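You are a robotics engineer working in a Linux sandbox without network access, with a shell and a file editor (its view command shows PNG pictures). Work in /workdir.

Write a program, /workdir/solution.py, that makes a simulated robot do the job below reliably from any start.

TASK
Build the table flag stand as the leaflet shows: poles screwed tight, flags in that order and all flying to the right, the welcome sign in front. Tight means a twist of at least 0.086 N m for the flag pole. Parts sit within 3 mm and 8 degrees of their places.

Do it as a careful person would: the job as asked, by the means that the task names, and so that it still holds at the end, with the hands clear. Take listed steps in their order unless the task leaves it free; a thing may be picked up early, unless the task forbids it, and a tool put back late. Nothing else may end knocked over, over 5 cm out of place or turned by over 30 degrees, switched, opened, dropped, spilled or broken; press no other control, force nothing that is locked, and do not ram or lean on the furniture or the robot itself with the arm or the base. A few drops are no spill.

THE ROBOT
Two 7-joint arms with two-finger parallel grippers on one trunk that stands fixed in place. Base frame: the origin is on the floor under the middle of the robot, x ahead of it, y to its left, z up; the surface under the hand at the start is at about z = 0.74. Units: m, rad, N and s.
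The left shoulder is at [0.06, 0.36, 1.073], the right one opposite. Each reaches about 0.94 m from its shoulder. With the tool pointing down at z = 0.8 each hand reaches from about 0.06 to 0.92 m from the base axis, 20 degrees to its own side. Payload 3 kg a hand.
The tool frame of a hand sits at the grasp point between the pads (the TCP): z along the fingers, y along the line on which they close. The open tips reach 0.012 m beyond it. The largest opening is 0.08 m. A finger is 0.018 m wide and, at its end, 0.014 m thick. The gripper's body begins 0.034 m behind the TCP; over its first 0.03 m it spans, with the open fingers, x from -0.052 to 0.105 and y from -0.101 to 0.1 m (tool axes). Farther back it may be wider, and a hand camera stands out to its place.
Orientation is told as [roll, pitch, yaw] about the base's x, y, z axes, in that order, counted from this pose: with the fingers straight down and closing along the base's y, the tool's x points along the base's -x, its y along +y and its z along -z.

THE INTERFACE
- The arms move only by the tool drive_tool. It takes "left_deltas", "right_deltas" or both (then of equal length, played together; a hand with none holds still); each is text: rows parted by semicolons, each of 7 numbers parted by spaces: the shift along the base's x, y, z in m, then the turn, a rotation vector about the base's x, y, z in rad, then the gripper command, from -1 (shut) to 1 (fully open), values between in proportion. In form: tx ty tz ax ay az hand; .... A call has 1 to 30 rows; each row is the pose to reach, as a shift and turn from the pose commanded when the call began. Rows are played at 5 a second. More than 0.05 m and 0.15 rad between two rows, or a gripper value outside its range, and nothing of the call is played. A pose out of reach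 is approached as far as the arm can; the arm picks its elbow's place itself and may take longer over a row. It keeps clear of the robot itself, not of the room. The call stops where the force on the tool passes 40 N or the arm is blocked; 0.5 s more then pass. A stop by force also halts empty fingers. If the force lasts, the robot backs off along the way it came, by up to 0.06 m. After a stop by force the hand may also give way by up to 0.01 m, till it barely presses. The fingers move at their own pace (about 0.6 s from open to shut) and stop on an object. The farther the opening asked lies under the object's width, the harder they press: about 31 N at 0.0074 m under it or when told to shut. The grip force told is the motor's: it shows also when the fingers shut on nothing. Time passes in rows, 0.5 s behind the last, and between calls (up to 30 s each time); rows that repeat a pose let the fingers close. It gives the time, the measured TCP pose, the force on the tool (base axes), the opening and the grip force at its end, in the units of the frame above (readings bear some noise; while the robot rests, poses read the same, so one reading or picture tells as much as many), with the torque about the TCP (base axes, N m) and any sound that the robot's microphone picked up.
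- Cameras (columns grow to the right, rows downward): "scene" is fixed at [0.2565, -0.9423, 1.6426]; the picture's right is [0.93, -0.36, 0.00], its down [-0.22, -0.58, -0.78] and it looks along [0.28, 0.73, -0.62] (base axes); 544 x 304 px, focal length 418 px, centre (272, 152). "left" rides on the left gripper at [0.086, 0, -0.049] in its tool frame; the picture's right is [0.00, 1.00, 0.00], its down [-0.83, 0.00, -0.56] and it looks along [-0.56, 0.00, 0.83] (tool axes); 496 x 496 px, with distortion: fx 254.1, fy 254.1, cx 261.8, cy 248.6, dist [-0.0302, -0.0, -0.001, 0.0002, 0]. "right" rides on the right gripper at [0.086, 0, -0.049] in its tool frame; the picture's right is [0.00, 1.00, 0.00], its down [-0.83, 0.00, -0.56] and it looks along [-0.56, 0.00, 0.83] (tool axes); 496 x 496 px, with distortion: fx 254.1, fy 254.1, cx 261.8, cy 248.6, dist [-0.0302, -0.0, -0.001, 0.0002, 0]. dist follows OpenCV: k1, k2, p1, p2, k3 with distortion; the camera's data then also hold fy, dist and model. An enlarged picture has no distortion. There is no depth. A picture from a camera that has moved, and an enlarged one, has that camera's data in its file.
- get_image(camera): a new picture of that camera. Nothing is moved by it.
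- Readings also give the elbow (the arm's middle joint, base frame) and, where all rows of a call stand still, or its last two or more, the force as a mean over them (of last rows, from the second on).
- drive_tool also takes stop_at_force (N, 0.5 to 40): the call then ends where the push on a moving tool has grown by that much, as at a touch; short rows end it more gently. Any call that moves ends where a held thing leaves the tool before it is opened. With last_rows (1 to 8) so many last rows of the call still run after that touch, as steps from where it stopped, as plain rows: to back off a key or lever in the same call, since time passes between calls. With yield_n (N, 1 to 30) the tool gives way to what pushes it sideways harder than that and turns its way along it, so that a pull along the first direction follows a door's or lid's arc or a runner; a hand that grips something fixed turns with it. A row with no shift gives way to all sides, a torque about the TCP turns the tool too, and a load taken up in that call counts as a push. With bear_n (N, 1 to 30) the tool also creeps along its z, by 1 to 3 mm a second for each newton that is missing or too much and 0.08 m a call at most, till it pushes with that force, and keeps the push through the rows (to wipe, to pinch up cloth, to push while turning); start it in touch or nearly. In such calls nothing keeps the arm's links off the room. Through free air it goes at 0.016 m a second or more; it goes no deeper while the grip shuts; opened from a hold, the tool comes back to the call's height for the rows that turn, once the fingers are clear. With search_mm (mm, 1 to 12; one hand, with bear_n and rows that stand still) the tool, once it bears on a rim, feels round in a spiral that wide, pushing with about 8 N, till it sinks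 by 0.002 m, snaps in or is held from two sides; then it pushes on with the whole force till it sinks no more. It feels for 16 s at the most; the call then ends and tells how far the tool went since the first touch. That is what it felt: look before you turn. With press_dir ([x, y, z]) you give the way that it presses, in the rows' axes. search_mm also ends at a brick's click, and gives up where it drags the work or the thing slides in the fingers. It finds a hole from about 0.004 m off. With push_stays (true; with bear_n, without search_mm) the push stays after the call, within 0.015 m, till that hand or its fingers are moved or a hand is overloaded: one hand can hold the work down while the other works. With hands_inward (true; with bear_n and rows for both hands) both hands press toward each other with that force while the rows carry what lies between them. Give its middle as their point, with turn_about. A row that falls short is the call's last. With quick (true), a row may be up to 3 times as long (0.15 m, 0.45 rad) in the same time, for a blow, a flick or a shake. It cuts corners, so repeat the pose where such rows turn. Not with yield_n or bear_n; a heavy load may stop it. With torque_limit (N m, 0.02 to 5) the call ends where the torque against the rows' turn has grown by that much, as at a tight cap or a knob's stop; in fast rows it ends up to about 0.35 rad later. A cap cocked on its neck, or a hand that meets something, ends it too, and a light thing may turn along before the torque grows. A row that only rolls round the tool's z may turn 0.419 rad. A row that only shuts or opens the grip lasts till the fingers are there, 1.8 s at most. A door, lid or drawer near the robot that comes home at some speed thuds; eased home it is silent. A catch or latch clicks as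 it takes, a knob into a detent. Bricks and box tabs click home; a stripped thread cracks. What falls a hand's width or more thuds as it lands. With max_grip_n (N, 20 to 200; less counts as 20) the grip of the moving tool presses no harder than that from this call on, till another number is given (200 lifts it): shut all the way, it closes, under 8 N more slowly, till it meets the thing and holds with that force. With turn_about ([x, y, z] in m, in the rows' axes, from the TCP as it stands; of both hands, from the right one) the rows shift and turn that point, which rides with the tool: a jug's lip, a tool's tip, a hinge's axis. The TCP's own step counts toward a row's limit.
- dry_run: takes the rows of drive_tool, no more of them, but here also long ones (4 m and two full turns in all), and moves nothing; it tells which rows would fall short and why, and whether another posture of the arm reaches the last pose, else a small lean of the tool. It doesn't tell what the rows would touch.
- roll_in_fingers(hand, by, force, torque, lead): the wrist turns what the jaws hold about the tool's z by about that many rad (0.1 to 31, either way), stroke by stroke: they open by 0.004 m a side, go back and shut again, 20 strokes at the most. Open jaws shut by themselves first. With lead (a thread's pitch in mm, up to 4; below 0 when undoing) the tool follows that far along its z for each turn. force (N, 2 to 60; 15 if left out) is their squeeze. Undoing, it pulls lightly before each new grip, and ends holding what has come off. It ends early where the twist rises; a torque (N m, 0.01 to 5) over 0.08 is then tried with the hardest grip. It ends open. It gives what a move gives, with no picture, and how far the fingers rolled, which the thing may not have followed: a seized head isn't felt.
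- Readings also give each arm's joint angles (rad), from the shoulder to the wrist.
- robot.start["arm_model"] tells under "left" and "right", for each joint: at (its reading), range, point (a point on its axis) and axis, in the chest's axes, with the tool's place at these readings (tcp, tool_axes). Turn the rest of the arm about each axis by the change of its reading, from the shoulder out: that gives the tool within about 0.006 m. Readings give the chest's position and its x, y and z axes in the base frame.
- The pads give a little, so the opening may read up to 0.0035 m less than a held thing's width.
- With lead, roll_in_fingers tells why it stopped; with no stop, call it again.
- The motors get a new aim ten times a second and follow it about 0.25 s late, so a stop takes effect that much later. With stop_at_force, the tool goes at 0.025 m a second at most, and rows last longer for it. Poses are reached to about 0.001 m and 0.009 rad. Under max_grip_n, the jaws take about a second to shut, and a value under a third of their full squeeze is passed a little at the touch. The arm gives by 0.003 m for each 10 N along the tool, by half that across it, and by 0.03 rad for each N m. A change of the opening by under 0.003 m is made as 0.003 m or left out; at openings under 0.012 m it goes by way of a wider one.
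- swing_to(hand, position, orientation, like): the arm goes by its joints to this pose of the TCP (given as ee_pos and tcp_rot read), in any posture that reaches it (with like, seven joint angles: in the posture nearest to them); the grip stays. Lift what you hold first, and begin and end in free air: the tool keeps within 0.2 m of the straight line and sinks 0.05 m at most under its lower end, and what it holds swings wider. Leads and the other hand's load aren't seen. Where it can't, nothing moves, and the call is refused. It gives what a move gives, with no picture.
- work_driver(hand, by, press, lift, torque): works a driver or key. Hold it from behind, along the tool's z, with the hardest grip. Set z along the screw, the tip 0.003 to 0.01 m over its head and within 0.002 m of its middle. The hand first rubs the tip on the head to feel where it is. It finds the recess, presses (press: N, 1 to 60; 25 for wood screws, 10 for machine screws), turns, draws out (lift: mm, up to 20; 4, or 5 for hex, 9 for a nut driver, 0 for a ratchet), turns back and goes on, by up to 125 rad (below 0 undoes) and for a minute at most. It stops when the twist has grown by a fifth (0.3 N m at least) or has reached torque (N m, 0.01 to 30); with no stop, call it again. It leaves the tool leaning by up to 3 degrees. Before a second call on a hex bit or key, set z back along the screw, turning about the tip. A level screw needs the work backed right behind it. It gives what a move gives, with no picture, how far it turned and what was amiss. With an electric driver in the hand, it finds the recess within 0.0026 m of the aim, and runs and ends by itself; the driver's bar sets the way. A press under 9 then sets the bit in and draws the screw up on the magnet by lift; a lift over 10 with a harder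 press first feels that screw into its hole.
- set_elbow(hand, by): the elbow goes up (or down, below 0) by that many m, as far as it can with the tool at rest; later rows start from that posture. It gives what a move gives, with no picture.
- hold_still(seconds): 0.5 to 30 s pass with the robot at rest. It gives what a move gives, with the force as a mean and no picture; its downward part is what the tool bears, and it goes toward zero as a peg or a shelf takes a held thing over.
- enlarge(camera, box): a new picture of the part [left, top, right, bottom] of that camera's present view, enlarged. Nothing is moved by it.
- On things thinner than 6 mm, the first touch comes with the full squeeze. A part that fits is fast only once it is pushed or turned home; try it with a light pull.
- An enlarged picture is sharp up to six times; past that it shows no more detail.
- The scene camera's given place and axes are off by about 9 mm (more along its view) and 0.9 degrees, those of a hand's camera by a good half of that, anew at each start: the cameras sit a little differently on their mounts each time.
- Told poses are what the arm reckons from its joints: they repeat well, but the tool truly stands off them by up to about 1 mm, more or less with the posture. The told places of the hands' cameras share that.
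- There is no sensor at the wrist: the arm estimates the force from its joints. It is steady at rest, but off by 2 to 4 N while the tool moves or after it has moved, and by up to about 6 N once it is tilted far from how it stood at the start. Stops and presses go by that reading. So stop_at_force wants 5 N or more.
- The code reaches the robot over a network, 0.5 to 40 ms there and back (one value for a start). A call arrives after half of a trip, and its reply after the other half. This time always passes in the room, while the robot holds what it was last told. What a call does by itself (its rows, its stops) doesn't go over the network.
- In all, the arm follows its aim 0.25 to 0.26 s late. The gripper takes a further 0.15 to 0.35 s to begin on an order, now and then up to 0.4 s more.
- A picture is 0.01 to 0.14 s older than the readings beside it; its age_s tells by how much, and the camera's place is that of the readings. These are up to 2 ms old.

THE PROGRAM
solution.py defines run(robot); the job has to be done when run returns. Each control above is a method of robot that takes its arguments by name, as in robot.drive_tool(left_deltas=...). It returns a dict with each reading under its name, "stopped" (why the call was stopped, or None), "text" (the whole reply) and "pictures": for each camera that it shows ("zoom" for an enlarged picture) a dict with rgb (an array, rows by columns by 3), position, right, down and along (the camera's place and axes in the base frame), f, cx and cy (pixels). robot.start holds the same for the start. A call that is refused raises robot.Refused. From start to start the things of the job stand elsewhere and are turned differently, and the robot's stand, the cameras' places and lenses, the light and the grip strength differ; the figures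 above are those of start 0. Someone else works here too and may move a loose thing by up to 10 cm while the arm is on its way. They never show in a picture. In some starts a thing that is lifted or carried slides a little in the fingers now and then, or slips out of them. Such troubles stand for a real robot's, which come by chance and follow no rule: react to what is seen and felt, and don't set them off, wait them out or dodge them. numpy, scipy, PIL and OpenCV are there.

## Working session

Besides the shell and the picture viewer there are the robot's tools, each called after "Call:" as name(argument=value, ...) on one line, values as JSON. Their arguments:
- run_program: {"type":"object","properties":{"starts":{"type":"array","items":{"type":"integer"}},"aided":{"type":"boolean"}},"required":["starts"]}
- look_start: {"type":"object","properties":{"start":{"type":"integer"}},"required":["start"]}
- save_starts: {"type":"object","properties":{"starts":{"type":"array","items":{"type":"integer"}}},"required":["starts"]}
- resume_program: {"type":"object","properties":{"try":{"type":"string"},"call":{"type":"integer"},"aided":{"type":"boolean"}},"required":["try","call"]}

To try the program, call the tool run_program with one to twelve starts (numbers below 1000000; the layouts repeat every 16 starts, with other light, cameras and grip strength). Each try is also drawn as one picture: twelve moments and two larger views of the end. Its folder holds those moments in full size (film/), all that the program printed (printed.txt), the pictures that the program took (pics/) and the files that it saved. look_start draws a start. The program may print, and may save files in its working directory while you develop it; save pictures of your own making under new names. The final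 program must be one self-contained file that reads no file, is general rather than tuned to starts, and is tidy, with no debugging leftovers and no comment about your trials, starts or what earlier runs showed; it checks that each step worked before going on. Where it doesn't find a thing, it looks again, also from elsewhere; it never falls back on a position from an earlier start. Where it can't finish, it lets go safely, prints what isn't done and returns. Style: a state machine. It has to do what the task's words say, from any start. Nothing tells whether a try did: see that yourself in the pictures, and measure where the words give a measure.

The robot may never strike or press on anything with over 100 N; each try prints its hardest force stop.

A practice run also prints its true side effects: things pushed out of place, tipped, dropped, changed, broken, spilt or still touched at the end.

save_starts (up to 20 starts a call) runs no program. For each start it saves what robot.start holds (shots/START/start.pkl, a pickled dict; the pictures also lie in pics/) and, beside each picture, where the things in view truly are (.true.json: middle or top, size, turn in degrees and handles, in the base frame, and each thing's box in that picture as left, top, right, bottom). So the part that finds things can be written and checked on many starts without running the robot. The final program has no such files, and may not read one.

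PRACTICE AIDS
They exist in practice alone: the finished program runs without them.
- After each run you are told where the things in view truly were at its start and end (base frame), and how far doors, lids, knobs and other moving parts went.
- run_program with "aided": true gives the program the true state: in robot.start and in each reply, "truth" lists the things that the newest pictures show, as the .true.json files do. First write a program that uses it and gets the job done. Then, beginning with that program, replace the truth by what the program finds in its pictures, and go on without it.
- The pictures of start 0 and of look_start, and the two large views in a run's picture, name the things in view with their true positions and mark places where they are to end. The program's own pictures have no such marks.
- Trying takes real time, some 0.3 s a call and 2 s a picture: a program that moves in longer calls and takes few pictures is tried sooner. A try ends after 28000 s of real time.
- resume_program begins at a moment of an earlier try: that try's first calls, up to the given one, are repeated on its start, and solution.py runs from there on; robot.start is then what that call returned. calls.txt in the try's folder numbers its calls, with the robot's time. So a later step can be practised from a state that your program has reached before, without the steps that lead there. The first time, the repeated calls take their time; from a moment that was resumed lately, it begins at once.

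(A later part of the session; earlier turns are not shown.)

```bash
cd /workdir; cat src/e_arm.py src/f_room.py
```

```text
# ------------------------------------------------------------------ the arms

class Trouble(Exception):
    """A step did not go as it should; the job looks again and has another try."""


class Arm:
    """One arm with its gripper and its camera.  Its poses are told in the frame that the camera sees."""

    TRAVEL, NEAR, GENTLE, CREEP = 40 * MM, 15 * MM, 4 * MM, 1 * MM      # lengths of a row
    OPEN = 0.08

    def __init__(self, robot, name):
        self.robot, self.name = robot, name
        self.side = 1 if name == "left" else -1
        self.shoulder = np.array([0.06, 0.36 * self.side, 1.073])
        self.camera = Camera()
        self.skew = np.zeros(6)     # from the told pose of the tool to the one that its camera is told at
        self.asked = self.OPEN      # the opening last asked for
        self.reply = robot.start

    def reading(self, key):
        return np.array(self.reply[f"{self.name}_{key}"], float)

    @property
    def told(self):
        roll, pitch, yaw = self.reading("tcp_rot")
        return Pose(self.reading("ee_pos"), tool_frame(yaw, pitch, roll))

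    @property
    def pose(self):
        told = self.told
        return Pose(told.p + self.skew[:3], turn(self.skew[3:]) @ told.R).raised(self.camera.lift)

    @property
    def opening(self):
        return float(self.reading("opening"))

    # -------- reach

    def azimuth(self, point):
        return math.atan2(point[1] - self.shoulder[1], point[0] - self.shoulder[0])

    def twist(self, pose):
        """A pose's tilt (a rotation vector) and how far its last joint is from the middle of its range."""
        axis = np.cross(-UP, pose.R[:, 2])
        tilt = axis / (np.linalg.norm(axis) + 1e-12) * math.acos(np.clip(-pose.R[2, 2], -1, 1))
        yaw = Pose(pose.p, turn(-tilt) @ pose.R).yaw
        return tilt, wrap(yaw - self.azimuth(pose.p) + self.side * math.pi / 4)

    def twisted(self, point, tilt, twist):
        return Pose(point, turn(tilt) @ tool_frame(twist + self.azimuth(point) - self.side * math.pi / 4))

    def wrist(self, pose):
        """The flange's axis at the height of the wrist, and the wrist's centre."""
        along = pose.R[:, 2]
        flange = pose.p - 0.207 * along
        inward = self.shoulder - flange
        return flange, flange + 0.088 * unit(inward - (inward @ along) * along)

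    def slack(self, pose):
        """How much farther the arm could stretch at this pose."""
        return 0.712 - np.linalg.norm(self.wrist(pose)[1] - self.shoulder)

    def pulled_in(self, pose):
        """The pose, moved level toward the shoulder as far as it takes to reach it with ease."""
        inward = unit(at_height(self.shoulder - pose.p, 0))
        for _ in range(60):
            if self.slack(pose) > 4 * MM:
                break
            pose = pose.shifted(5 * MM * inward)
        return pose

    # -------- moving

    def line(self, start, goal, step):
        """The poses of the rows along a straight line, turning the way that the last joint can."""
        (tilt, twist), (last_tilt, last_twist) = self.twist(start), self.twist(goal)
        first_yaw, last_yaw = twist + self.azimuth(start.p), last_twist + self.azimuth(goal.p)
        angle = abs(last_yaw - first_yaw) + np.linalg.norm(last_tilt - tilt)
        count = max(1, math.ceil(np.linalg.norm(goal.p - start.p) / step - 1e-6), math.ceil(angle / 0.13))
        poses = []
        for share in np.arange(1, count + 1) / count:
            point = start.p + share * (goal.p - start.p)
            poses.append(self.twisted(point, tilt + share * (last_tilt - tilt),
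                                      first_yaw + share * (last_yaw - first_yaw) - self.azimuth(point)))
        return poses

    def rows(self, start, poses):
        grip = 2 * self.asked / self.OPEN - 1
        return "; ".join(" ".join(f"{value:.6f}" for value in (*(pose.p - start.p), *turn_of(pose.R @ start.R.T), grip))
                         for pose in poses)

    def play(self, poses, **options):
        """Drives through the poses; returns why it was stopped, or None."""
        start = self.pose
        for first in range(0, len(poses), 22):
            batch = poses[first:first + 22]
            self.reply = self.robot.drive_tool(**{f"{self.name}_deltas": self.rows(start, batch)}, **options)
            if self.reply["stopped"]:
                return self.reply["stopped"]
            start = batch[-1]
        return None

    def follow(self, poses, **options):
        """Drives through poses that should be free."""
        stop = self.play(poses + poses[-1:], **options)
        if stop or np.linalg.norm(self.pose.p - poses[-1].p) > 8 * MM:
            raise Trouble(f"the {self.name} arm did not arrive ({stop or 'it fell short'})")

    def move(self, goal, step=NEAR, **options):
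        self.follow(self.line(self.pose, goal, step), **options)

    def settle(self, goal, within=0.25 * MM):
        """Corrects what the last move has left."""
        for _ in range(5):
            pose = self.pose
            if np.linalg.norm(goal.p - pose.p) < within and np.linalg.norm(turn_of(goal.R @ pose.R.T)) < 0.004:
                return
            self.move(goal)

    def feel(self, shift, step=CREEP, force=6):
        """Goes straight on until it touches something; returns whether it did."""
        start = self.pose
        return self.play(self.line(start, start.shifted(shift), step), stop_at_force=force) is not None

    def jaws(self, opening, **options):
        self.asked = opening
        self.play([self.pose] * 5, **options)

    def can_follow(self, poses):
        """Asks the robot whether it could drive along these poses."""
        spots = poses[::-math.ceil(len(poses) / 30)][::-1]
        answer = self.robot.dry_run(**{f"{self.name}_deltas": self.rows(self.pose, spots)})
        return not answer.get(f"{self.name} hand would fall short")

    # -------- looking

    def picture(self, box):
        picture = self.robot.enlarge(camera=self.name, box=[round(edge) for edge in box])["pictures"]["zoom"]
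        view = View(picture, self.camera, self.opening)
        tool, told = view.told @ MOUNT.inverse(), self.told
        self.skew = np.r_[tool.p - told.p, turn_of(tool.R @ told.R.T)]
        return view

    def look(self, points, margin):
        """A picture of some points and what lies within the margin round them."""
        seen = (self.pose @ MOUNT).nudged(self.camera.mend).inverse()(np.atleast_2d(points))
        depth = np.maximum(seen[:, 2:], 0.02)
        pixels, rim = 254 * seen[:, :2] / depth + (262, 249), 254 * margin / depth
        low, high = (pixels - rim).min(0), (pixels + rim).max(0)
        half = np.clip((high - low).max() / 2, 42, 247)
        middle = np.clip((low + high) / 2, half, 495 - half)
        return self.picture([*(middle - half), *(middle + half)])


# ------------------------------------------------------------------ keeping clear

def skin(shape, spacing=6 * MM):
    """Points all over a shape's surface."""
    points = []
    for piece in shape:
        for corners in piece[ConvexHull(piece, qhull_options="QJ").simplices]:
            count = math.ceil(np.linalg.norm(corners - np.roll(corners, 1, 0), axis=1).max() / spacing * 1.5)
            shares = np.array([(i, j, count - i - j) for i in range(count + 1) for j in range(count + 1 - i)]) / count
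            points.append(shares @ corners)
    points = np.concatenate(points)
    points = points[np.argsort(-points[:, 2])]
    return points[np.unique(np.floor(points / spacing), axis=0, return_index=True)[1]]


BODY_BOXES = MM * np.array([[(-31, -103, -100), (31, 103, -34)], [(-31, -92, -150), (31, 70, -100)],
                            [(-52, -18, -90), (-20, 18, -41)], [(30, -17, -100), (106, 17, -33)]])


def finger_boxes(opening):
    inner = opening / 2 / MM
    boxes = np.array([[(-9, inner, -12), (9, inner + 14, 12)], [(-11, inner, -34), (11, inner + 26, -12)]])
    return MM * np.concatenate([boxes, np.sort(boxes * (1, -1, 1), axis=1)])


def box_gap(pose, boxes, points):
    """The least distance from boxes in the tool's frame to the points and to the table."""
    own = pose.inverse()(points)
    gap = min(np.linalg.norm(own - np.clip(own, low, high), axis=1).min(initial=1.0) for low, high in boxes)
    return min(gap, pose.p[2] + (boxes * pose.R[2]).min(1).sum(1).min() - TABLE)


def link_gap(arm, pose, points):
    """The least distance from the wrist and the forearm to the points."""
    flange, wrist = arm.wrist(pose)
    along, span = pose.R[:, 2], wrist - arm.shoulder
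    length = np.linalg.norm(span)
    share = (0.327 ** 2 - 0.393 ** 2 + length ** 2) / (2 * length)
    elbow = arm.shoulder + share * span / length + math.sqrt(max(0.0, 0.327 ** 2 - share ** 2)) * unit(
        UP - span[2] * span / length ** 2)
    left = np.cross(along, unit(wrist - flange))
    fork = 0.55 * wrist + 0.45 * elbow
    rods = [(flange + 0.07 * along, flange - 0.04 * along, 0.048), (flange, wrist, 0.052), (fork, elbow, 0.062),
            (wrist + 0.08 * left, fork + 0.03 * left, 0.05)]
    gaps = []
    for a, b, radius in rods:
        share = np.clip((points - a) @ (b - a) / ((b - a) @ (b - a)), 0, 1)
        gaps.append(np.linalg.norm(points - a - share[:, None] * (b - a), axis=1).min(initial=1.0) - radius)
    return min(gaps)


def effort(arm, poses, opening, points):
    """How awkward it is for an arm to take these poses among the points: the worst one counts, inf if it can't."""
    worst = 0.0
    twists = [arm.twist(pose) for pose in poses]
    slacks = [arm.slack(pose) for pose in poses]
    if min(slacks) < 0 or max(abs(twist) for _, twist in twists) > 2.5:
        return math.inf
    for pose, (tilt, twist), slack in zip(poses, twists, slacks):
        distance = np.linalg.norm(points - pose.p, axis=1)
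        near = points[distance < 0.2]
        body = min(box_gap(pose, BODY_BOXES, near), link_gap(arm, pose, points[points[:, 2] > TABLE + 0.05]))
        fingers = box_gap(pose, finger_boxes(opening), near)
        if body < 3 * MM or fingers < 0.5 * MM:
            return math.inf
        worst = max(worst, 3 * math.exp(-body / 0.012) + math.exp(-fingers / 0.005) + math.exp(-slack / 0.012)
                    + 0.04 * twist ** 2 + np.linalg.norm(tilt))
    return worst
```

```bash
cd /workdir; cat src/d_survey.py src/g_scene.py
```

```text
# ------------------------------------------------------------------ the survey

class Survey:
    """Pictures of the whole table, fused into maps seen from above, one level at a time."""

    CELL = 2.5 * MM
    CORNER = np.array([0.22, -0.70])
    SIZE = (360, 620)

    def __init__(self, views):
        self.views = views
        self.tints = [view.tints(0.7) for view in views]
        self.clear = [1 - cv2.dilate(view.cover(view.hand_pieces()), np.ones((31, 31), np.uint8)) for view in views]
        self.x, self.y = (self.CORNER[k] + self.CELL * index for k, index in enumerate(np.indices(self.SIZE)))

    def hide(self, pieces):
        """Leaves out what these pieces cover, so that tall things cast no ghosts."""
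        for view, clear in zip(self.views, self.clear):
            clear[cv2.dilate(view.cover(pieces), np.ones((9, 9), np.uint8)) > 0] = 0

    def level(self, z, *memberships):
        """For each membership function, its mean over the pictures that show each cell at height z."""
        cells = np.dstack([self.x, self.y, np.full(self.SIZE, z)])
        sums = np.zeros((len(memberships) + 1,) + self.SIZE, np.float32)
        for view, tints, clear in zip(self.views, self.tints, self.clear):
            u, v = np.moveaxis(np.clip(view.project(cells), -9, 999).astype(np.float32), 2, 0)
            nearness = (0.3 ** 2 / ((cells - view.eye.p) ** 2).sum(2)) ** 2
            weight = cv2.remap(clear, u, v, cv2.INTER_NEAREST) * nearness
            sums[-1] += weight
            for k, membership in enumerate(memberships):
                sums[k] += weight * cv2.remap(membership(*tints).astype(np.float32), u, v, cv2.INTER_LINEAR)
        return sums[:-1] / (sums[-1] + 1e-4)

    def mean_over(self, level, inside, radius, yaw=0.0):
        """A map's mean round each cell, over the offsets (x, y in a frame turned by yaw) that inside accepts."""
        n = round(radius / self.CELL)
        dx, dy = (np.indices((2 * n + 1, 2 * n + 1)) - n) * self.CELL
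        kernel = inside(dx * math.cos(yaw) + dy * math.sin(yaw), dy * math.cos(yaw) - dx * math.sin(yaw))
        return cv2.filter2D(level, -1, (kernel / kernel.sum()).astype(np.float32), borderType=cv2.BORDER_CONSTANT)

    def over_ring(self, level, inner, outer):
        return self.mean_over(level, lambda x, y: (np.hypot(x, y) >= inner) & (np.hypot(x, y) <= outer), outer)

    def peak(self, score):
        cell = np.unravel_index(score.argmax(), score.shape)
        return np.array([self.x[cell], self.y[cell], TABLE]), float(score[cell])

    def best_pose(self, score_map, yaws):
        """The pose and the score of the highest peak of score_map(yaw)."""
        yaw = max(yaws, key=lambda angle: score_map(angle).max())
        yaw = max(yaw + np.radians(np.arange(-3, 3.1, 1)), key=lambda angle: score_map(angle).max())
        place, value = self.peak(score_map(yaw))
        return Pose(place, yawed(yaw)), value

    def slab(self, inner, outer, half_x, half_y, yaw):
        """How well a rectangle round each cell holds the map inner and is framed by the map outer."""
        def grown(by):
            return lambda x, y: (np.abs(x) < half_x + by) & (np.abs(y) < half_y + by)

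        radius = math.hypot(half_x, half_y) + 0.03
        frame = self.mean_over(outer, lambda x, y: grown(0.018)(x, y) & ~grown(0.002)(x, y), radius, yaw)
        return self.mean_over(inner, grown(0), radius, yaw) * (0.2 + frame)

    def loose_parts(self):
        """The rosettes and the standing finials on the bare table, as lists of places."""
        found = []
        taken = np.zeros(self.SIZE, bool)
        for z, core, ring in ((TABLE + 7 * MM, 13 * MM, (23 * MM, 30 * MM)), (TABLE + 21 * MM, 5 * MM, (15 * MM, 22 * MM))):
            metal, bare = self.level(z, is_brass, is_table)
            score = self.over_ring(metal, 0, core) * ramp(self.over_ring(bare, *ring), 0.3, 0.75)
            places = []
            while len(places) < 6:
                place, value = self.peak(np.where(taken, 0, score))
                if value < (0.62 if core > 0.01 else 0.4):
                    break
                places.append(place)
                taken |= np.hypot(self.x - place[0], self.y - place[1]) < core + 14 * MM
            found.append(places)
        return found

    def base(self):
        wood, bare, light = self.level(BASE_TOP, is_dark_wood, is_table, lambda a, b, light: light)
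        pose, value = self.best_pose(lambda yaw: self.slab(wood, bare, 0.19, 0.045, yaw), np.radians(np.arange(0, 180, 6)))
        if value < 0.5:
            return None
        pose = Pose(at_height(pose.p, BASE_TOP), pose.R)

        def slot_depth(candidate):
            across = SLOT_PLACE[1] + MM * np.arange(-12, 11, 2.0)
            points = candidate(np.array([[(x, y, 0) for x in np.linspace(-0.05, 0.05, 21)] for y in across]))
            cells = ((points[..., :2] - self.CORNER) / self.CELL).astype(np.float32)
            profile = cv2.remap(light, cells[..., 1], cells[..., 0], cv2.INTER_LINEAR).mean(1)
            return np.max(np.minimum(profile[:-6], profile[6:]) - profile[3:-3])

        return max(pose, Pose(pose.p, pose.R @ yawed(math.pi)), key=slot_depth)

    def block(self):
        """The block that holds the poles, and the places of the poles that stand in it."""
        wood, bare = self.level(BLOCK_TOP, is_light_wood, is_table)
        metal = np.minimum(*(self.level(BLOCK_TOP + height, is_brass)[0] for height in (0.015, 0.04)))

        def score(yaw):
            feet = self.mean_over(metal, lambda x, y: np.hypot(np.abs(x) - 0.035, np.abs(y) - 0.035) < 0.006, 0.06, yaw)
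            return self.slab(wood, bare, 0.07, 0.07, yaw) * (1 + 2 * feet)

        pose, value = self.best_pose(score, np.radians(np.arange(-45, 45, 6)))
        if value < 0.8:
            return None, []
        pose = Pose(at_height(pose.p, BLOCK_FLOOR), pose.R)
        return pose, [place for place in pose(BLOCK_HOLES)
                      if metal[np.hypot(self.x - place[0], self.y - place[1]) < 0.008].max() > 0.6]

    def flags(self):
        """The flags in the rack, by colour: the foot of the sleeve, with x toward the free end."""
        members = [lambda a, b, light, tint=tint: ramp(np.hypot(a - tint[0], b - tint[1]), 0.5, 0.3)
                   for tint in FLAG_TINTS.values()]
        high = self.level(RACK_TOP + FLAG_HEIGHT - 4 * MM, *members)
        over = self.level(RACK_TOP + FLAG_HEIGHT + 14 * MM, *members)
        maps = dict(zip(FLAG_TINTS, high * (1 - 0.8 * over)))
        anchor, _ = self.peak(self.over_ring(maps["green"], 0, 0.05) * self.over_ring(maps["red"], 0, 0.1))
        near = np.hypot(self.x - anchor[0], self.y - anchor[1]) < 0.18

        def panels(yaw):
            return {colour: self.peak(near * self.mean_over(
                level, lambda x, y: (np.abs(x) < 0.045) & (np.abs(y) < 0.004), 0.046, yaw)) for colour, level in maps.items()}

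        yaw = max(np.radians(np.arange(-150, -29, 3)), key=lambda angle: sum(v for _, v in panels(angle).values()))
        return {colour: Pose(at_height(place, RACK_TOP), yawed(yaw)) @ Pose([-39.5 * MM, 0, 0])
                for colour, (place, value) in panels(yaw).items() if value > 0.2}

    def clutter(self, known):
        """Points on the rims of whatever else borders on the bare table, leaving out what is near the known points."""
        bare = cv2.GaussianBlur(self.level(TABLE, is_table)[0], (0, 0), 1.5) > 0.45
        marks = np.ones(self.SIZE, np.uint8)
        cells = np.clip(np.round((known[:, :2] - self.CORNER) / self.CELL).astype(int), 0, np.array(self.SIZE) - 1)
        marks[cells[:, 0], cells[:, 1]] = 0
        explained = cv2.distanceTransform(marks, cv2.DIST_L2, 5) * self.CELL < 0.03
        other = cv2.morphologyEx((~bare & ~explained).astype(np.uint8), cv2.MORPH_CLOSE, np.ones((7, 7), np.uint8))
        count, labels, stats, _ = cv2.connectedComponentsWithStats(other)
        large = (stats[:, cv2.CC_STAT_AREA] > 1500) & (np.arange(count) > 0)
        other = large[labels].astype(np.uint8)
        rim = (other > cv2.erode(other, np.ones((3, 3), np.uint8)))
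        cells = np.unique(np.argwhere(rim) // 4, axis=0) * 4 + 1.5
        return np.array([(*(self.CORNER + self.CELL * cell), z) for cell in cells for z in TABLE + np.arange(0.01, 0.14, 0.02)])


def is_table(a, b, light):
    return ramp(np.hypot(a, 0.7 * b), 0.16, 0.08) * ramp(light, 0.34, 0.24)


def is_brass(a, b, light):
    return ramp(b, 0.3, 0.55) * ramp(np.abs(a - 0.2), 0.5, 0.35)


def is_dark_wood(a, b, light):
    return ramp(a, 0.06, 0.14) * ramp(b - a, 0.1, 0.02) * ramp(a, 0.8, 0.6)


def is_light_wood(a, b, light):
    return ramp(a, 0.08, 0.15) * ramp(b, 0.15, 0.25) * ramp(b - a, -0.02, 0.06)


def table_tint(views):
    """The tints that a camera gives to the table: the commonest ones in the middle of the work area."""
    cells = np.array([(x, y, TABLE) for x in np.arange(0.35, 0.85, 0.01) for y in np.arange(-0.25, 0.45, 0.01)])
    samples = []
    for view in views:
        u, v = np.round(view.project(cells)).astype(int).T
        seen = (u >= 0) & (u < view.size[0]) & (v >= 0) & (v < 0.7 * view.size[1])
        samples.append(np.dstack(view.tints(2.0))[v[seen], u[seen]] + view.camera.grey)
    samples = np.concatenate(samples)
    tint = np.median(samples, 0)
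    for radius in (0.15, 0.08):
        tint = np.median(samples[np.linalg.norm((samples - tint)[:, :2], axis=1) < radius], 0)
    return tint


# ------------------------------------------------------------------ what stands where

SHAPES = {"base": BASE, "block": BLOCK, "rack": RACK, "stud": STUD, "rosette": ROSETTE, "pole": POLE, "flag": FLAG,
          "finial": FINIAL, "sign": SIGN}
FIXTURES = ("base", "block", "rack")
SKINS = {kind: skin(shape, (10 if kind in FIXTURES else 6) * MM) for kind, shape in SHAPES.items()}

# Heights over the base's top: where a part's foot ends up, and the top of what it goes onto.
FINIAL_DEPTH = 12 * MM
SEATS = {"stud": 0.0, "rosette": 0.0, "pole": ROSETTE_HEIGHT, "flag": ROSETTE_HEIGHT + SHOULDER_HEIGHT,
         "finial": ROSETTE_HEIGHT + POLE_LENGTH - FINIAL_DEPTH}
ENTRIES = {"rosette": STUD_HEIGHT, "pole": STUD_HEIGHT, "flag": ROSETTE_HEIGHT + POLE_LENGTH,
           "finial": ROSETTE_HEIGHT + POLE_LENGTH}
POSTS = range(len(STUD_PLACES))


class Thing:
    """Something on the table, with the pose that it was last seen in."""

    def __init__(self, kind, pose, colour=None, post=None):
        self.kind, self.pose, self.colour = kind, pose, colour
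        self.post = post    # once it is mounted: the number of its stud, from the left

    @property
    def shape(self):
        return SHAPES[self.kind]

    @property
    def pieces(self):
        return [self.pose(piece) for piece in self.shape]

    @property
    def points(self):
        return self.pose(SKINS[self.kind])

    @property
    def feature(self):
        """What sets it off from its background."""
        return likeness(FLAG_TINTS[self.colour]) if self.colour else steel if self.kind == "sign" else brass

    @property
    def golden(self):
        return self.feature is brass or self.colour == "yellow"


class Scene:
    def __init__(self):
        self.things = []
        self.clutter = np.zeros((0, 3))

    def find(self, kind, post=None):
        return next((thing for thing in self.things if (thing.kind, thing.post) == (kind, post)), None)

    def loose(self, *kinds):
        return [thing for thing in self.things if thing.kind in kinds and thing.post is None]

    def empty_posts(self, kind):
        return [post for post in POSTS if not self.find(kind, post)]

    def seat(self, kind, post):
        """The pose that a part is to end in."""
        return Pose(at_height(self.find("stud", post).pose.p, BASE_TOP + SEATS[kind]), self.find("base").pose.R)

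    def points(self, *left_out):
        return np.concatenate([self.clutter] + [thing.points for thing in self.things if thing not in left_out])

    def points_later(self, *left_out):
        """The points that will be there once the poles stand on the base, with their flags and finials."""
        stand = [self.seat(kind, post)(SKINS[kind]) for kind in ("pole", "flag", "finial") for post in POSTS]
        return np.concatenate([self.points(*left_out, *self.loose("rosette", "pole", "flag"))] + stand)
```

```bash
cd /workdir; cat src/h_plan.py src/j_work.py src/k_job.py
```

```text
# ------------------------------------------------------------------ planning
# A grip is the pose of the tool in the frame of the part that it holds.

YAWS = np.radians(np.arange(0, 360, 15))
WIDE = {"rosette": 50 * MM, "pole": 26 * MM, "flag": 24 * MM, "finial": 32 * MM, "sign": 20 * MM}
CRUISE = TABLE + 0.26       # whatever is above this height passes over everything
EASY = 2.0                  # an effort below this leaves room to spare


def round_grip(kind, pitch=0.0):
    tips = 12 * MM * math.cos(pitch) + 9 * MM * abs(math.sin(pitch))
    height = {"rosette": tips + 1.5 * MM, "pole": POLE_LENGTH - 16 * MM, "finial": BALL_HEIGHT}[kind]
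    return Pose(height * UP, tool_frame(0, pitch))


def flag_grips():
    """Grips on the sleeve, and grips on the panel from which the camera sees the sleeve, each with its cost."""
    sleeve = [(0.0, Pose((FLAG_HEIGHT - 4 * MM) * UP, tool_frame(yaw))) for yaw in (0, math.pi)]
    return sleeve + [(0.6 + 10 * x, Pose([x, 0, FLAG_HEIGHT - 4 * MM], tool_frame(0, pitch)))
                     for x in (0.03, 0.05, 0.07) for pitch in np.radians([0, 15, 30, 45])]


def overhead(arm, pose, hang):
    """Where the tool cruises above a pose, with something that hangs this far below it."""
    return arm.pulled_in(Pose(at_height(pose.p, max(pose.p[2], CRUISE + hang)), pose.R))


def column(arm, pose, rise=0.05, hang=0.06):
    """Some of the poses on the way down to a pose, whose last part is plumb."""
    low = pose.raised(rise)
    way = overhead(arm, low, hang).p - low.p
    return [pose, pose.raised(rise / 2), low] + [low.shifted(share * way) for share in (0.2, 0.45, 0.7)]


def easiest(arm, poses, opening, points, rise=0.05):
    """Of some poses of the tool, the one that is easiest to come down to, after its effort."""
    rated = [(effort(arm, column(arm, pose, rise), opening, points), pose) for pose in poses if arm.slack(pose) > 0]
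    return min(rated, key=lambda pair: pair[0], default=(math.inf, None))


def round_about(place, grip):
    """The poses in which the tool can hold a round part at a place."""
    return [Pose(place, yawed(yaw)) @ grip for yaw in YAWS]


class Plan:
    """One way to take a part: by which arm, from which pose of the tool, and where to."""

    def __init__(self, cost, arm=None, thing=None, grasp=None, post=None, spot=None, swing=0.0):
        self.cost, self.arm, self.thing, self.grasp, self.post = cost, arm, thing, grasp, post
        self.spot = spot        # a place on the table, where the part is only to be brought nearer
        self.swing = swing      # how far a flag has to be swung on its peg first


def cheapest(plans):
    return min(plans, key=lambda plan: plan.cost, default=Plan(math.inf))


class Planner:
    def __init__(self, scene, arms):
        self.scene, self.arms = scene, arms

    def round_grasp(self, arm, thing, points, pitch=0.0):
        return easiest(arm, round_about(thing.pose.p, round_grip(thing.kind, pitch)), WIDE[thing.kind], points)

    def delivery(self, arm, kind, grip, post, part=None):
        """The easiest pose of the tool with a part on its seat, after its effort."""
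        seat = self.scene.seat(kind, post)
        points = self.scene.points(part, *[thing for thing in self.scene.things if thing.post == post])
        rise = ENTRIES[kind] - SEATS[kind] + 22 * MM
        if kind != "flag":
            return easiest(arm, round_about(seat.p, grip), WIDE[kind], points, rise)
        options = []
        for swing in np.radians([0, -30, -60, -90, -120, 30, 60, 90, 120]):
            cost, pose = easiest(arm, [seat.raised(8 * MM) @ Pose((0, 0, 0), yawed(swing)) @ grip], WIDE[kind], points, rise)
            options.append((cost + (1.0 + 0.2 * abs(swing) if swing else 0.0), pose))
        return min(options, key=lambda pair: pair[0])

    def round_part(self, kind):
        """A plan to put a loose round part straight onto a post, the posts being taken from the right."""
        post = self.scene.empty_posts(kind)[-1]
        plans = []
        for arm in self.arms:
            delivery = self.delivery(arm, kind, round_grip(kind), post)[0]
            for thing in self.scene.loose(kind) if delivery < math.inf else ():
                cost, grasp = self.round_grasp(arm, thing, self.scene.points(thing))
                # Parts far to the right go first, while there are posts that the right arm reaches.
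                first = 0.0 if kind == "pole" else 4 * thing.pose.p[1]
                plans.append(Plan(cost + delivery + first, arm, thing, grasp, post))
        return cheapest(plans)

    def free_spots(self, thing):
        """Places on the bare table between the arms, the roomiest first."""
        points = np.concatenate([self.scene.points(thing), self.scene.points_later(thing)])[:, :2]
        spots = [np.array([x, y, TABLE]) for x in np.arange(0.38, 0.66, 0.03) for y in np.arange(-0.3, 0.31, 0.03)]
        rooms = [np.linalg.norm(points - spot[:2], axis=1).min() for spot in spots]
        order = np.argsort([abs(spot[1]) + 0.5 * spot[0] - 3 * min(room, 0.07) for spot, room in zip(spots, rooms)])
        return [spots[k] for k in order if rooms[k] > 0.04]

    def put_down_spot(self, arm, thing, grip):
        """A spot where this arm can leave a part for either arm to take with ease, now and later."""
        now = self.scene.points(thing)
        then = now if thing.kind == "rosette" else self.scene.points_later(thing)
        best = math.inf, None
        for spot in self.free_spots(thing)[:40]:
            there = Thing(thing.kind, Pose(spot))
            cost = max(self.round_grasp(taker, there, then)[0] for taker in self.arms)
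            if cost < best[0]:
                cost = max(cost, easiest(arm, round_about(spot, grip), WIDE[thing.kind], now)[0] - 0.5)
                best = min(best, (cost, spot), key=lambda pair: pair[0])
            if best[0] < EASY:
                break
        return best[1]

    def bring_nearer(self, things):
        """A plan to move one of these round parts to a better spot, with a leaning tool if need be."""
        plans = []
        for thing, arm in itertools.product(things, self.arms):
            for pitch in np.radians([0, 15, 30, 45, -15]):
                cost, grasp = self.round_grasp(arm, thing, self.scene.points(thing), pitch)
                plans.append(Plan(cost, arm, thing, grasp))
        plan = cheapest(plans)
        if plan.cost < math.inf:
            plan.spot = self.put_down_spot(plan.arm, plan.thing, Pose(plan.thing.pose.p).inverse() @ plan.grasp)
        return plan if plan.spot is not None else Plan(math.inf)

    def hemmed_in(self):
        """The finials that the erected poles would keep the arms from."""
        return [thing for thing in self.scene.loose("finial")
                if min(self.round_grasp(arm, thing, self.scene.points_later(thing))[0] for arm in self.arms) > EASY]

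    def flag(self, thing, post):
        """A plan to take a flag to its pole; one that is out of reach is swung toward the robot first."""
        points = self.scene.points(thing)
        rack_yaw = self.scene.find("rack").pose.yaw
        swings = [0.0] + [swing for swing in wrap(rack_yaw - thing.pose.yaw - np.radians([35, 55, 72])) if swing < -0.2]
        plans = []
        for arm, (extra, grip) in itertools.product(self.arms, flag_grips()):
            delivery = self.delivery(arm, "flag", grip, post)[0]
            for swing in swings if delivery < math.inf else ():
                cost, grasp = easiest(arm, [thing.pose @ Pose((0, 0, 0), yawed(swing)) @ grip], WIDE["flag"], points, 0.06)
                plans.append(Plan(cost + delivery + extra + (1.5 if swing else 0.0), arm, thing, grasp, post, swing=swing))
        return cheapest(plans)


# ------------------------------------------------------------------ skills

class Worker:
    """The motions and measurements that the job is made of."""

    def __init__(self, robot):
        self.robot = robot
        self.arms = [Arm(robot, name) for name in HANDS]
        self.scene = Scene()
        self.planner = Planner(self.scene, self.arms)
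        self.load = None    # the part that is held
        self.holder = None  # the arm that holds it
        self.grip = None

    # -------- getting about

    def hang(self, arm):
        """How far below the tool's point the hand and its load can reach."""
        if arm is not self.holder:
            return 0.06
        return max(0.06, arm.pose.p[2] - (arm.pose @ self.grip.inverse())(SKINS[self.load.kind])[:, 2].min())

    def travel(self, arm, goal):
        """Goes straight to a pose if there is room for that, else over everything."""
        for other in self.arms:
            if other is not arm:
                self.park(other)
        self.cross(arm, goal)

    def cross(self, arm, goal):
        start, hang = arm.pose, self.hang(arm)
        poses = arm.line(start, goal, Arm.NEAR)
        if arm is self.holder or not self.scene.things or effort(arm, poses, arm.asked, self.scene.points()) > EASY:
            first, last = overhead(arm, start, hang), overhead(arm, goal, hang)
            poses = (arm.line(start, first, 0.025) + [first] + arm.line(first, last, Arm.TRAVEL) + [last]
                     + arm.line(last, goal, 0.025))
        arm.follow(poses + [goal])

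    def park(self, arm):
        parking = Pose([0.30, 0.40 * arm.side, 1.18], tool_frame())
        if np.linalg.norm(arm.pose.p - parking.p) > 0.01:
            self.cross(arm, parking)

    # -------- measuring

    def screens(self, view, thing):
        """The pieces of other things that may hide a thing, or be taken for it."""
        def distance(other):
            return np.linalg.norm(other.points.mean(0) - view.eye.p)

        return [piece for other in self.scene.things if other is not thing and other.kind not in FIXTURES
                and (other.golden and thing.golden or distance(other) < distance(thing)) for piece in other.pieces]

    def measure(self, view, thing, spread, reach, pivot=(0, 0, 0), screens=None):
        """A thing's pose in a picture; Trouble if it isn't there."""
        screens = self.screens(view, thing) if screens is None else screens
        pose, quality = fit([view], thing.shape, thing.pose, thing.feature, spread, reach, screens, pivot)
        if quality < 0.5:
            raise Trouble(f"a {thing.kind} is not where it was expected")
        return pose

    def sight(self, arm, thing, reach):
        """Measures a standing thing from where the hand is."""
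        top = thing.points[thing.points[:, 2] > thing.points[:, 2].max() - 0.06]
        view = arm.look(top, reach + 3 * MM)
        spread = {"flag": (8, 8, 0.3, 3, 3, 100), "sign": (8, 8, 0.3, 10, 0, 50), "pole": (5, 5, 0.3, 8, 8, 0)}
        thing.pose = self.measure(view, thing, spread.get(thing.kind, (8, 8, 0.2, 0, 0, 0)), reach)

    def check_load(self, view):
        """Measures how the held part sits in the fingers; it may slide and turn between the pads."""
        tool, part = view.tool, self.load
        part.pose = tool @ self.grip.inverse()
        shape = [self.grip.inverse()(piece) for piece in part.shape]
        spread = (2, 0.3, 2, 30 if part.kind == "finial" else 5, 30, 0 if part.kind in ("rosette", "pole", "finial") else 5)
        pose, quality = fit([view], shape, tool, part.feature, spread, 6 * MM, self.screens(view, part))
        if quality < 0.5:
            raise Trouble(f"the {part.kind} has shifted in the fingers")
        part.pose = pose @ self.grip.inverse()
        self.grip = part.pose.inverse() @ tool

    def vantage(self, arm, poses, target):
        """Of some poses of the tool, a free one from which the target shows against a plain background."""
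        tip = target.points[target.points[:, 2].argmax()]
        golden = np.concatenate([thing.points for thing in self.scene.things
                                 if thing.golden and thing is not self.load and thing.post != target.post])
        points = self.scene.points(self.load)

        def cost(pose):
            eye = (pose @ MOUNT).p
            rays = (golden - eye) / np.linalg.norm(golden - eye, axis=1, keepdims=True)
            apart = np.linalg.norm(rays - unit(tip - eye), axis=1).min()
            return effort(arm, [pose], arm.asked, points) + 3 * math.exp(-apart / 0.04)

        return min(poses, key=cost)

    # -------- taking and leaving

    def grasp(self, arm, thing, grasp):
        """Looks at a part from close by and shuts the fingers on it."""
        grip = thing.pose.inverse() @ grasp
        arm.asked = WIDE[thing.kind]
        self.travel(arm, arm.pulled_in(grasp.raised(0.055)))
        expected = thing.pose
        self.sight(arm, thing, 14 * MM)
        if thing.kind == "pole":
            tip = POLE_LENGTH * UP
            thing.pose = Pose(thing.pose(tip) - tip, expected.R)
        grasp = thing.pose @ grip
        top = thing.points[:, 2].max() - grasp.p[2] + 19 * MM
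        arm.move(grasp.raised(top))
        arm.settle(grasp.raised(top), 0.4 * MM)
        if arm.feel(-top * UP, Arm.GENTLE, 10):
            raise Trouble(f"the fingers met something on their way to a {thing.kind}")
        arm.settle(grasp, 0.4 * MM)
        arm.jaws(0.0)

    def take(self, arm, thing, grasp):
        self.grasp(arm, thing, grasp)
        self.load, self.holder, self.grip = thing, arm, thing.pose.inverse() @ arm.pose
        arm.move(arm.pose.raised({"flag": 0.06, "pole": 0.04}.get(thing.kind, 0.03)), 8 * MM)
        self.check_load(arm.look((arm.pose @ self.grip.inverse())(SKINS[thing.kind]), 8 * MM))

    def let_go(self, arm, rise=0.05):
        self.load.pose = arm.pose @ self.grip.inverse()
        arm.jaws(WIDE[self.load.kind])
        self.load = self.holder = self.grip = None
        arm.move(arm.pose.raised(rise), 10 * MM)

    def put_down(self, arm, spot):
        """Stands the held round part on the table."""
        part = self.load
        _, pose = easiest(arm, round_about(spot, self.grip), WIDE[part.kind], self.scene.points(part))
        self.travel(arm, pose.raised(0.03))
        arm.move(pose.raised(5 * MM))
        arm.feel(-4.7 * MM * UP)
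        self.let_go(arm)
        part.pose = Pose(spot)
        self.sight(arm, part, 8 * MM)

    # -------- fitting

    def line_up(self, arm, post):
        """Brings the held part just over its post, by a picture that shows both.  Returns the pose of its seat."""
        part, scene = self.load, self.scene
        kind = part.kind
        cost, seated = self.planner.delivery(arm, kind, self.grip, post, part)
        if cost == math.inf:
            raise Trouble(f"the {kind} can't be brought to its post")
        seat = Pose(scene.seat(kind, post).p, yawed((seated @ self.grip.inverse()).yaw))
        entry = ENTRIES[kind] - SEATS[kind]
        target = scene.find({"rosette": "stud", "pole": "rosette"}.get(kind, "pole"), post)
        over = seat.raised(entry + 20 * MM) @ self.grip
        self.travel(arm, self.vantage(arm, [over @ Pose([0, y, 0]) for y in (-0.03, -0.02, 0.02, 0.03)], target))

        part.pose = arm.pose @ self.grip.inverse()
        foot = part.points[part.points[:, 2] < part.pose.p[2] + 0.06]
        top = target.points[target.points[:, 2] > target.points[:, 2].max() - 0.025]
        view = arm.look(np.r_[foot[np.linalg.norm(foot[:, :2] - part.pose.p[:2], axis=1) < 0.02], top], 9 * MM)
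        self.check_load(view)
        screens = [piece for other in scene.things if other.post != post and other.golden or other is part
                   for piece in other.pieces]
        target.pose = self.measure(view, target, (6, 6, 0.05, 0, 0, 0), 8 * MM, screens=screens)
        seat = Pose(at_height(target.pose.p, seat.p[2]), seat.R)
        if kind == "pole":
            over = Pose(view.tool.p, view.tool.R).shifted(seat.raised(entry).p - part.pose.p)
        else:
            over = seat.raised(entry) @ self.grip
        arm.follow(arm.line(arm.pose, over.raised(15 * MM), Arm.NEAR) + arm.line(over.raised(15 * MM), over.raised(2 * MM), 7 * MM))
        arm.settle(over.raised(2 * MM))
        return seat


# ------------------------------------------------------------------ the job

class Job(Worker):
    def __init__(self, robot):
        super().__init__(robot)
        self.views = []

    def photograph(self):
        for arm in self.arms:
            self.park(arm)
        self.views = []
        for arm, ys in zip(self.arms, ((0.45, 0.18), (-0.35, -0.08))):
            views = []
            for x, y in ((0.42, ys[0]), (0.66, ys[0]), (0.66, ys[1]), (0.42, ys[1])):
                arm.move(Pose([x, y, 1.12], tool_frame()), Arm.TRAVEL)
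                views.append(arm.picture([42, 0, 482, 440]))
            arm.camera.grey = table_tint(views)
            self.views += views
            self.park(arm)

    def map_table(self):
        survey = Survey(self.views)
        base = survey.base()
        block, poles = survey.block()
        flags = survey.flags()
        things = [Thing("base", base), Thing("block", block), Thing("rack", flags["green"])]
        things += [Thing("stud", Pose(base(STUD_PLACES[post])), post=post) for post in POSTS]
        things += [Thing("pole", Pose(place)) for place in poles]
        things += [Thing("flag", pose, colour) for colour, pose in flags.items()]
        things.append(Thing("sign", flags["green"] @ Pose(SIGN_IN_RACK)))
        survey.hide([piece for thing in things if thing.kind == "pole" for piece in thing.pieces])
        for kind, places in zip(("rosette", "finial"), survey.loose_parts()):
            things += [Thing(kind, Pose(place)) for place in places]
        self.scene.things = things
        self.scene.clutter = survey.clutter(np.concatenate([thing.points for thing in things]))

    def calibration_poses(self, arm, place):
        middle = arm.twisted(place, np.zeros(3), 0.0).yaw
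        groups = [[Pose(at_height(place, TABLE + height), tool_frame(middle + yaw)) for yaw in yaws]
                  for height, yaws in ((0.28, (0, -1.5, 1.5)), (0.12, (1.5, 0, -1.5)))]
        for shift, roll in ((0.05, 0), (-0.05, 0), (0, 0.4), (0, -0.4)):
            groups.append([Pose(place, tool_frame(middle, 0, roll)) @ Pose([0, shift, -0.135])])
        return groups

    def calibrate_arm(self, arm):
        points = self.scene.points()

        def awkwardness(thing):
            poses = sum(self.calibration_poses(arm, thing.pose.p), [])
            return effort(arm, poses, Arm.OPEN, points) + flat_distance(thing.pose.p, (0.58, 0.12 * arm.side))

        thing = min(self.scene.loose("rosette", "finial"), key=awkwardness)
        groups = []
        for poses in self.calibration_poses(arm, thing.pose.p):
            groups.append([])
            for pose in poses:
                self.travel(arm, pose)
                groups[-1].append(arm.look(thing.pose.p + 0.01 * UP, 0.038))
        left = calibrate(arm.camera, groups, thing.shape, thing.pose.p)
        print("cal", arm.name, thing.kind, thing.pose.p, awkwardness(thing), left, arm.camera.mend, arm.camera.lift)
        self.park(arm)
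```

```bash
cd /workdir; cat o_log.py o_x.py build.py dev.py; cat runs/009_start4/printed.txt | tail -50; ls runs/009_start4
```

```text
import pickle,time,os,traceback
np.set_printoptions(precision=2,suppress=True,linewidth=220)
class Logged:
    def __init__(s,robot,n=0): s._r=robot; s.n=n; s.start=robot.start; s.Refused=robot.Refused; s.last=robot.start
    def __getattr__(s,k):
        f=getattr(s._r,k)
        def g(**kw):
            s.n+=1; o=f(**kw)
            if k not in('enlarge','get_image','dry_run'):
                s.last=o
                h=kw.get('hand') or ('left' if 'left_deltas' in kw else 'right'); ex={a:b for a,b in kw.items() if 'deltas' not in a and a!='hand'}
                rows=kw.get(h+'_deltas','').split(';')
                if VERB or ex or o['stopped']:
                    print('  #%d %s %s n%d %s p%s F%s T%s op%.1f g%.0f %s'%(s.n,k[:5],h[0],len(rows),ex or '',np.round(np.array(o[h+'_ee_pos'])*1000,1).tolist(),o[h+'_contact_force'],o[h+'_wrist_torque'],o[h+'_opening']*1000,o[h+'_grasp_force'],o['stopped'] or ''),
                          {a:b for a,b in o.items() if not a.startswith(('left','right','chest')) and a not in('text','stopped','clock','pictures','truth')} or '')
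            return o
        return g
VERB=False; LOG=[None]; FITS=[]
_fit=fit
def fit(views,shape,guess,feature,spread,reach,behind=(),pivot=(0,0,0)):
    p,q=_fit(views,shape,guess,feature,spread,reach,behind,pivot)
    if spread[0]!=30:
        d=guess.inverse()@p; n=LOG[0].n; v=views[-1]; name='fit_%03d_%d'%(n,len(FITS)); FITS.append(name)
        print('  %s q%.2f d%s r%s'%(name,q,d.p*1000,np.round(turn_of(d.R)*1000)))
        im=v.rgb[...,::-1].copy(); m=cv2.dilate(v.cover(v.hand_pieces()+list(behind)),np.ones((7,7),np.uint8))
        P,_=outline(v,[p(x) for x in shape],m,5.0)
        for x in v.project(P): cv2.circle(im,tuple(np.round(x).astype(int)),1,(255,0,255),-1)
        im=im[::-1,::-1].copy(); cv2.putText(im,'%s %.2f'%(name[4:],q),(5,22),0,0.7,(255,255,255),2); cv2.imwrite(name+'.jpg',im)
        pickle.dump(dump((views,shape,guess,spread,reach,list(behind),pivot,getattr(feature,'__name__',''),[c.cell_contents for c in feature.__closure__ or ()])),open(name+'.pkl','wb'))
    return p,q
def dump(o,memo=None):
    memo={} if memo is None else memo
    if isinstance(o,(list,tuple)): return type(o)(dump(x,memo) for x in o)
    if isinstance(o,dict): return {k:dump(v,memo) for k,v in o.items() if k not in('pictures','truth') }
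    if isinstance(o,Logged): return {'@':'robot'}
    if type(o).__name__ in globals() and type(o) is globals()[type(o).__name__] and hasattr(o,'__dict__') and not isinstance(o,Rotation):
        if id(o) not in memo:
            memo[id(o)]=d={'@':type(o).__name__}; d.update({k:dump(v,memo) for k,v in o.__dict__.items() if k!='views'})
        return memo[id(o)]
    return o
def undump(o,robot=None,memo=None):
    memo={} if memo is None else memo
    if isinstance(o,(list,tuple)): return type(o)(undump(x,robot,memo) for x in o)
    if isinstance(o,dict):
        if o.get('@')=='robot': return robot
        if '@' in o:
            if id(o) not in memo:
                c=globals()[o['@']]; memo[id(o)]=x=c.__new__(c); x.__dict__.update({k:undump(v,robot,memo) for k,v in o.items() if k!='@'})
            return memo[id(o)]
        return {k:undump(v,robot,memo) for k,v in o.items()}
    return o
def checkpoint(job,name=''):
    print('== checkpoint',job.robot.n,name); pickle.dump(dump(job),open('job_%03d.pkl'%job.robot.n,'wb'))
def begin(robot):
    if 'RESUME' in globals():
        r=LOG[0]=Logged(robot,RESUME[0]); job=undump(pickle.loads(RESUME[1]),r); job.views=[]
        for a in job.arms: a.reply=robot.start
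        return job
    LOG[0]=Logged(robot); return Job(LOG[0])
def snap(arm,name,pts,margin):
    v=arm.look(pts,margin); cv2.imwrite('snap_%03d_%s.jpg'%(LOG[0].n,name),v.rgb[::-1,::-1,::-1]); return v
def run(robot):
    global VERB
    job=begin(robot); sc=job.scene
    job.photograph(); job.map_table()
    for a in job.arms: job.calibrate_arm(a)
    job.map_table(); checkpoint(job)
    VERB=True
    for _ in range(4):
        p=job.planner.round_part('rosette'); print('plan',p.cost,p.arm.name,p.post,p.thing.pose.p)
        job.take(p.arm,p.thing,p.grasp); arm=p.arm
        seat=job.line_up(arm,p.post)
        hit=arm.feel(-0.008*UP); print('hit',hit)
        if not hit: arm.feel((seat.p[2]+0.0005-(arm.pose@job.grip.inverse()).p[2])*UP,0.002)
        job.let_go(arm); p.thing.post=p.post; p.thing.pose=Pose(seat.p); sc.find('stud',p.post).pose=Pose(seat.p)
        job.sight(arm,p.thing,0.004); VERB=False
    checkpoint(job); VERB=True
    p=job.planner.round_part('pole'); arm=p.arm
    job.take(p.arm,p.thing,p.grasp)
    seat=job.line_up(arm,p.post); checkpoint(job)
    print('hit',arm.feel(-0.012*UP)); checkpoint(job)
    snap(arm,'pole',seat.p,0.025)
import glob,sys
# build.py [overlay files...] [runs/X/job_N.pkl]
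s=''.join(open(f).read() for f in sorted(glob.glob('/workdir/src/*.py')))
for f in sys.argv[1:]:
    s+='\n\n'+('RESUME=(%d,%r)\n'%(int(f[:-4].split('_')[-1]),open(f,'rb').read()) if f.endswith('.pkl') else open(f).read())
open('/workdir/solution.py','w').write(s)
compile(s,'solution.py','exec'); print(len(s.splitlines()),'lines')
import glob,pickle,time,sys
for f in sorted(glob.glob('/workdir/src/*.py')): exec(compile(open(f).read(),f,'exec'))
np.set_printoptions(precision=2,suppress=True,linewidth=200)
def draw(view,pieces,sc=1,col=(255,0,255),im=None,hid=True):
    if im is None: im=cv2.resize(view.rgb,None,fx=sc,fy=sc,interpolation=cv2.INTER_CUBIC)[...,::-1].copy()
    m=view.cover(view.hand_pieces()) if hid else np.zeros(view.rgb.shape[:2],np.uint8)
    if len(pieces):
      P,n=outline(view,pieces,m)
      for p in view.project(P): cv2.circle(im,tuple(np.round((p+0.5)*sc-0.5).astype(int)),1 if sc>1 else 0,col,-1)
    return im
def grid(ims,cols,name='v/a.png',flip=True,sc=1):
    ims=[i[::-1,::-1] if flip else i for i in ims]; ims=ims+[ims[0]*0]*(-len(ims)%cols)
    g=np.vstack([np.hstack(ims[i:i+cols]) for i in range(0,len(ims),cols)])
    cv2.imwrite('/workdir/'+name,g if sc==1 else cv2.resize(g,None,fx=sc,fy=sc,interpolation=cv2.INTER_AREA))
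def load(s):
    r=glob.glob('/workdir/runs/00[67]_start%d'%s)[0]
    st,log=pickle.load(open(r+'/log.pkl','rb')); cal=pickle.load(open('/workdir/cal.pkl','rb'))[s]
    C={h:Camera() for h in HANDS}
    for h in HANDS: C[h].__dict__.update(cal[h])
    return C,log,[View(e['pic'],C[e['hand']]) for e in log if e['tag']=='survey']
def mkview(d):
    v=View.__new__(View); v.__dict__.update(d); v.told=Pose(**d['told']); c=Camera(); c.__dict__.update(d['camera']); v.camera=c; return v
def meas(r):
    log,T=pickle.load(open('/workdir/runs/%s/log.pkl'%r,'rb'))
    return [(e['tag'],mkview(e['v'])) for e in log],[Thing(k,Pose(**p),c) for k,c,p in T]
def pfit(views,fn,p0,feature,windows=(14,10,7,4,3,3),hide=None,sig=3.0):
    p0=np.array(p0,float); p=p0.copy(); maps=[feature(*v.tints()).astype(np.float32) for v in views]
    masks=[cv2.dilate(v.cover(v.hand_pieces()+(hide or [])),np.ones((7,7),np.uint8)) for v in views]
    def sd(v,piece,spots):
        h=cv2.convexHull(v.project(piece).astype(np.float32),returnPoints=False)[:,0]; q=v.project(piece)[h]; e=np.roll(q,-1,0)-q; l=np.linalg.norm(e,axis=1); k=l>1e-3
        n=np.c_[e[k,1],-e[k,0]]/l[k,None]; return (spots@n.T-(q[k]*n).sum(1)).max(1)
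    for w in windows:
        M=[]; P=fn(p)
        for v,m,mask in zip(views,maps,masks):
            allm=v.cover(P)|mask
            for i,piece in enumerate(P):
                pts,n=outline(v,[piece],allm)
                if len(pts)<2: continue
                px=v.project(pts); o,s=nearest_edges(m,px,n,w); M.append((v,i,px+n*o[:,None],ramp(s,0.02,0.1)/np.sqrt(1+(o/(0.35*w))**2)))
        def res(q):
            P=fn(q); return np.concatenate([wt*sd(v,P[i],sp) for v,i,sp,wt in M]+[(q-p0)/sig])
        r=least_squares(res,p,max_nfev=10,diff_step=None,x_scale=1.0); p=r.x
    return p,np.sqrt(np.mean(r.fun**2))
cal left rosette [0.54 0.41 0.74] 1.2386946821112492 7.47552787756821e-05 [ 0.    0.   -0.01  0.    0.    0.  ] -0.0005492953324298726
cal right finial [ 0.58 -0.19  0.74] 0.4781746822526289 0.0001343786306046031 [ 0.    0.    0.   -0.   -0.   -0.01] 0.0005642533073428359
== checkpoint 68 
plan 2.1378087533531493 left 3 [0.77 0.06 0.74]
  #69 drive l n22  p[524.1, 235.7, 1001.9] F[0.4, -0.7, -1.1] T[0.03, 0.01, 0.09] op49.9 g0  
  #70 drive l n22  p[747.5, 72.2, 825.2] F[0.4, -1.4, -0.3] T[-0.02, 0.02, 0.06] op49.9 g0  
  #71 drive l n4  p[768.1, 57.0, 808.6] F[-0.7, -2.3, -0.8] T[0.11, -0.08, -0.08] op49.9 g0  
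  fit_072_0 q0.96 d[ 1.56  1.11 -0.05] r[-0.  0. -0.]
  #73 drive l n4  p[769.3, 58.6, 768.6] F[0.3, -0.6, -1.2] T[-0.07, -0.07, 0.0] op49.9 g0  
  #74 drive l n2  p[769.3, 58.5, 768.5] F[0.3, -0.6, -1.1] T[-0.05, -0.07, 0.01] op49.9 g0  
  #75 drive l n4 {'stop_at_force': 10} p[768.7, 58.6, 753.2] F[0.8, -1.9, 0.6] T[0.18, 0.04, -0.06] op49.9 g0  
  #76 drive l n2  p[768.8, 58.5, 754.4] F[1.0, -1.6, 1.0] T[0.1, 0.08, -0.08] op49.9 g0  
  #77 drive l n2  p[768.9, 57.8, 753.0] F[1.0, -0.5, 0.9] T[0.0, 0.1, -0.05] op49.9 g0  
  #78 drive l n2  p[769.6, 59.2, 754.3] F[0.6, -1.1, -0.1] T[0.0, 0.03, -0.08] op49.9 g0  
  #79 drive l n2  p[769.3, 57.9, 753.4] F[1.2, -1.3, 0.5] T[0.03, 0.13, -0.1] op49.9 g0  
  #80 drive l n2  p[768.8, 58.8, 753.2] F[0.5, -0.4, -0.1] T[-0.04, 0.03, -0.12] op49.9 g0  
  #81 drive l n5  p[768.8, 58.8, 753.2] F[0.2, -0.3, -0.2] T[-0.05, 0.02, -0.11] op33.1 g37  
  #82 drive l n5  p[769.1, 58.4, 783.8] F[-0.2, -1.0, -2.8] T[0.01, -0.05, -0.05] op33.1 g37  
  fit_083_1 q1.00 d[-0.15 -0.15  0.  ] r[ 3. -1.  0.]
  #84 drive l n22  p[478.4, -101.4, 1060.2] F[2.5, 1.2, -1.2] T[-0.24, 0.26, 0.05] op33.1 g37  
  #85 drive l n13  p[478.7, -101.8, 822.5] F[-1.0, -0.5, -0.6] T[-0.09, -0.09, 0.05] op33.1 g37  
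  fit_086_2 q1.00 d[-0.38 -0.01  0.39] r[-2.  2.  0.]
  fit_086_3 q0.00 d[0. 0. 0.] r[0. 0. 0.]
Traceback (most recent call last):
  File "solution.py", line 1313, in run
    seat=job.line_up(arm,p.post)
  File "solution.py", line 1166, in line_up
    target.pose = self.measure(view, target, (6, 6, 0.05, 0, 0, 0), 8 * MM, screens=screens)
                  ~~~~~~~~~~~~^^^^^^^^^^^^^^^^^^^^^^^^^^^^^^^^^^^^^^^^^^^^^^^^^^^^^^^^^^^^^^
  File "solution.py", line 1063, in measure
    raise Trouble(f"a {thing.kind} is not where it was expected")
<run_path>.Trouble: a stud is not where it was expected
calls.txt
film
film.png
fit_072_0.jpg
fit_072_0.pkl
fit_083_1.jpg
fit_083_1.pkl
fit_086_2.jpg
fit_086_2.pkl
fit_086_3.jpg
fit_086_3.pkl
job_068.pkl
pics
printed.txt
solution.py
```

View /workdir/runs/009_start4/fit_086_3.jpg

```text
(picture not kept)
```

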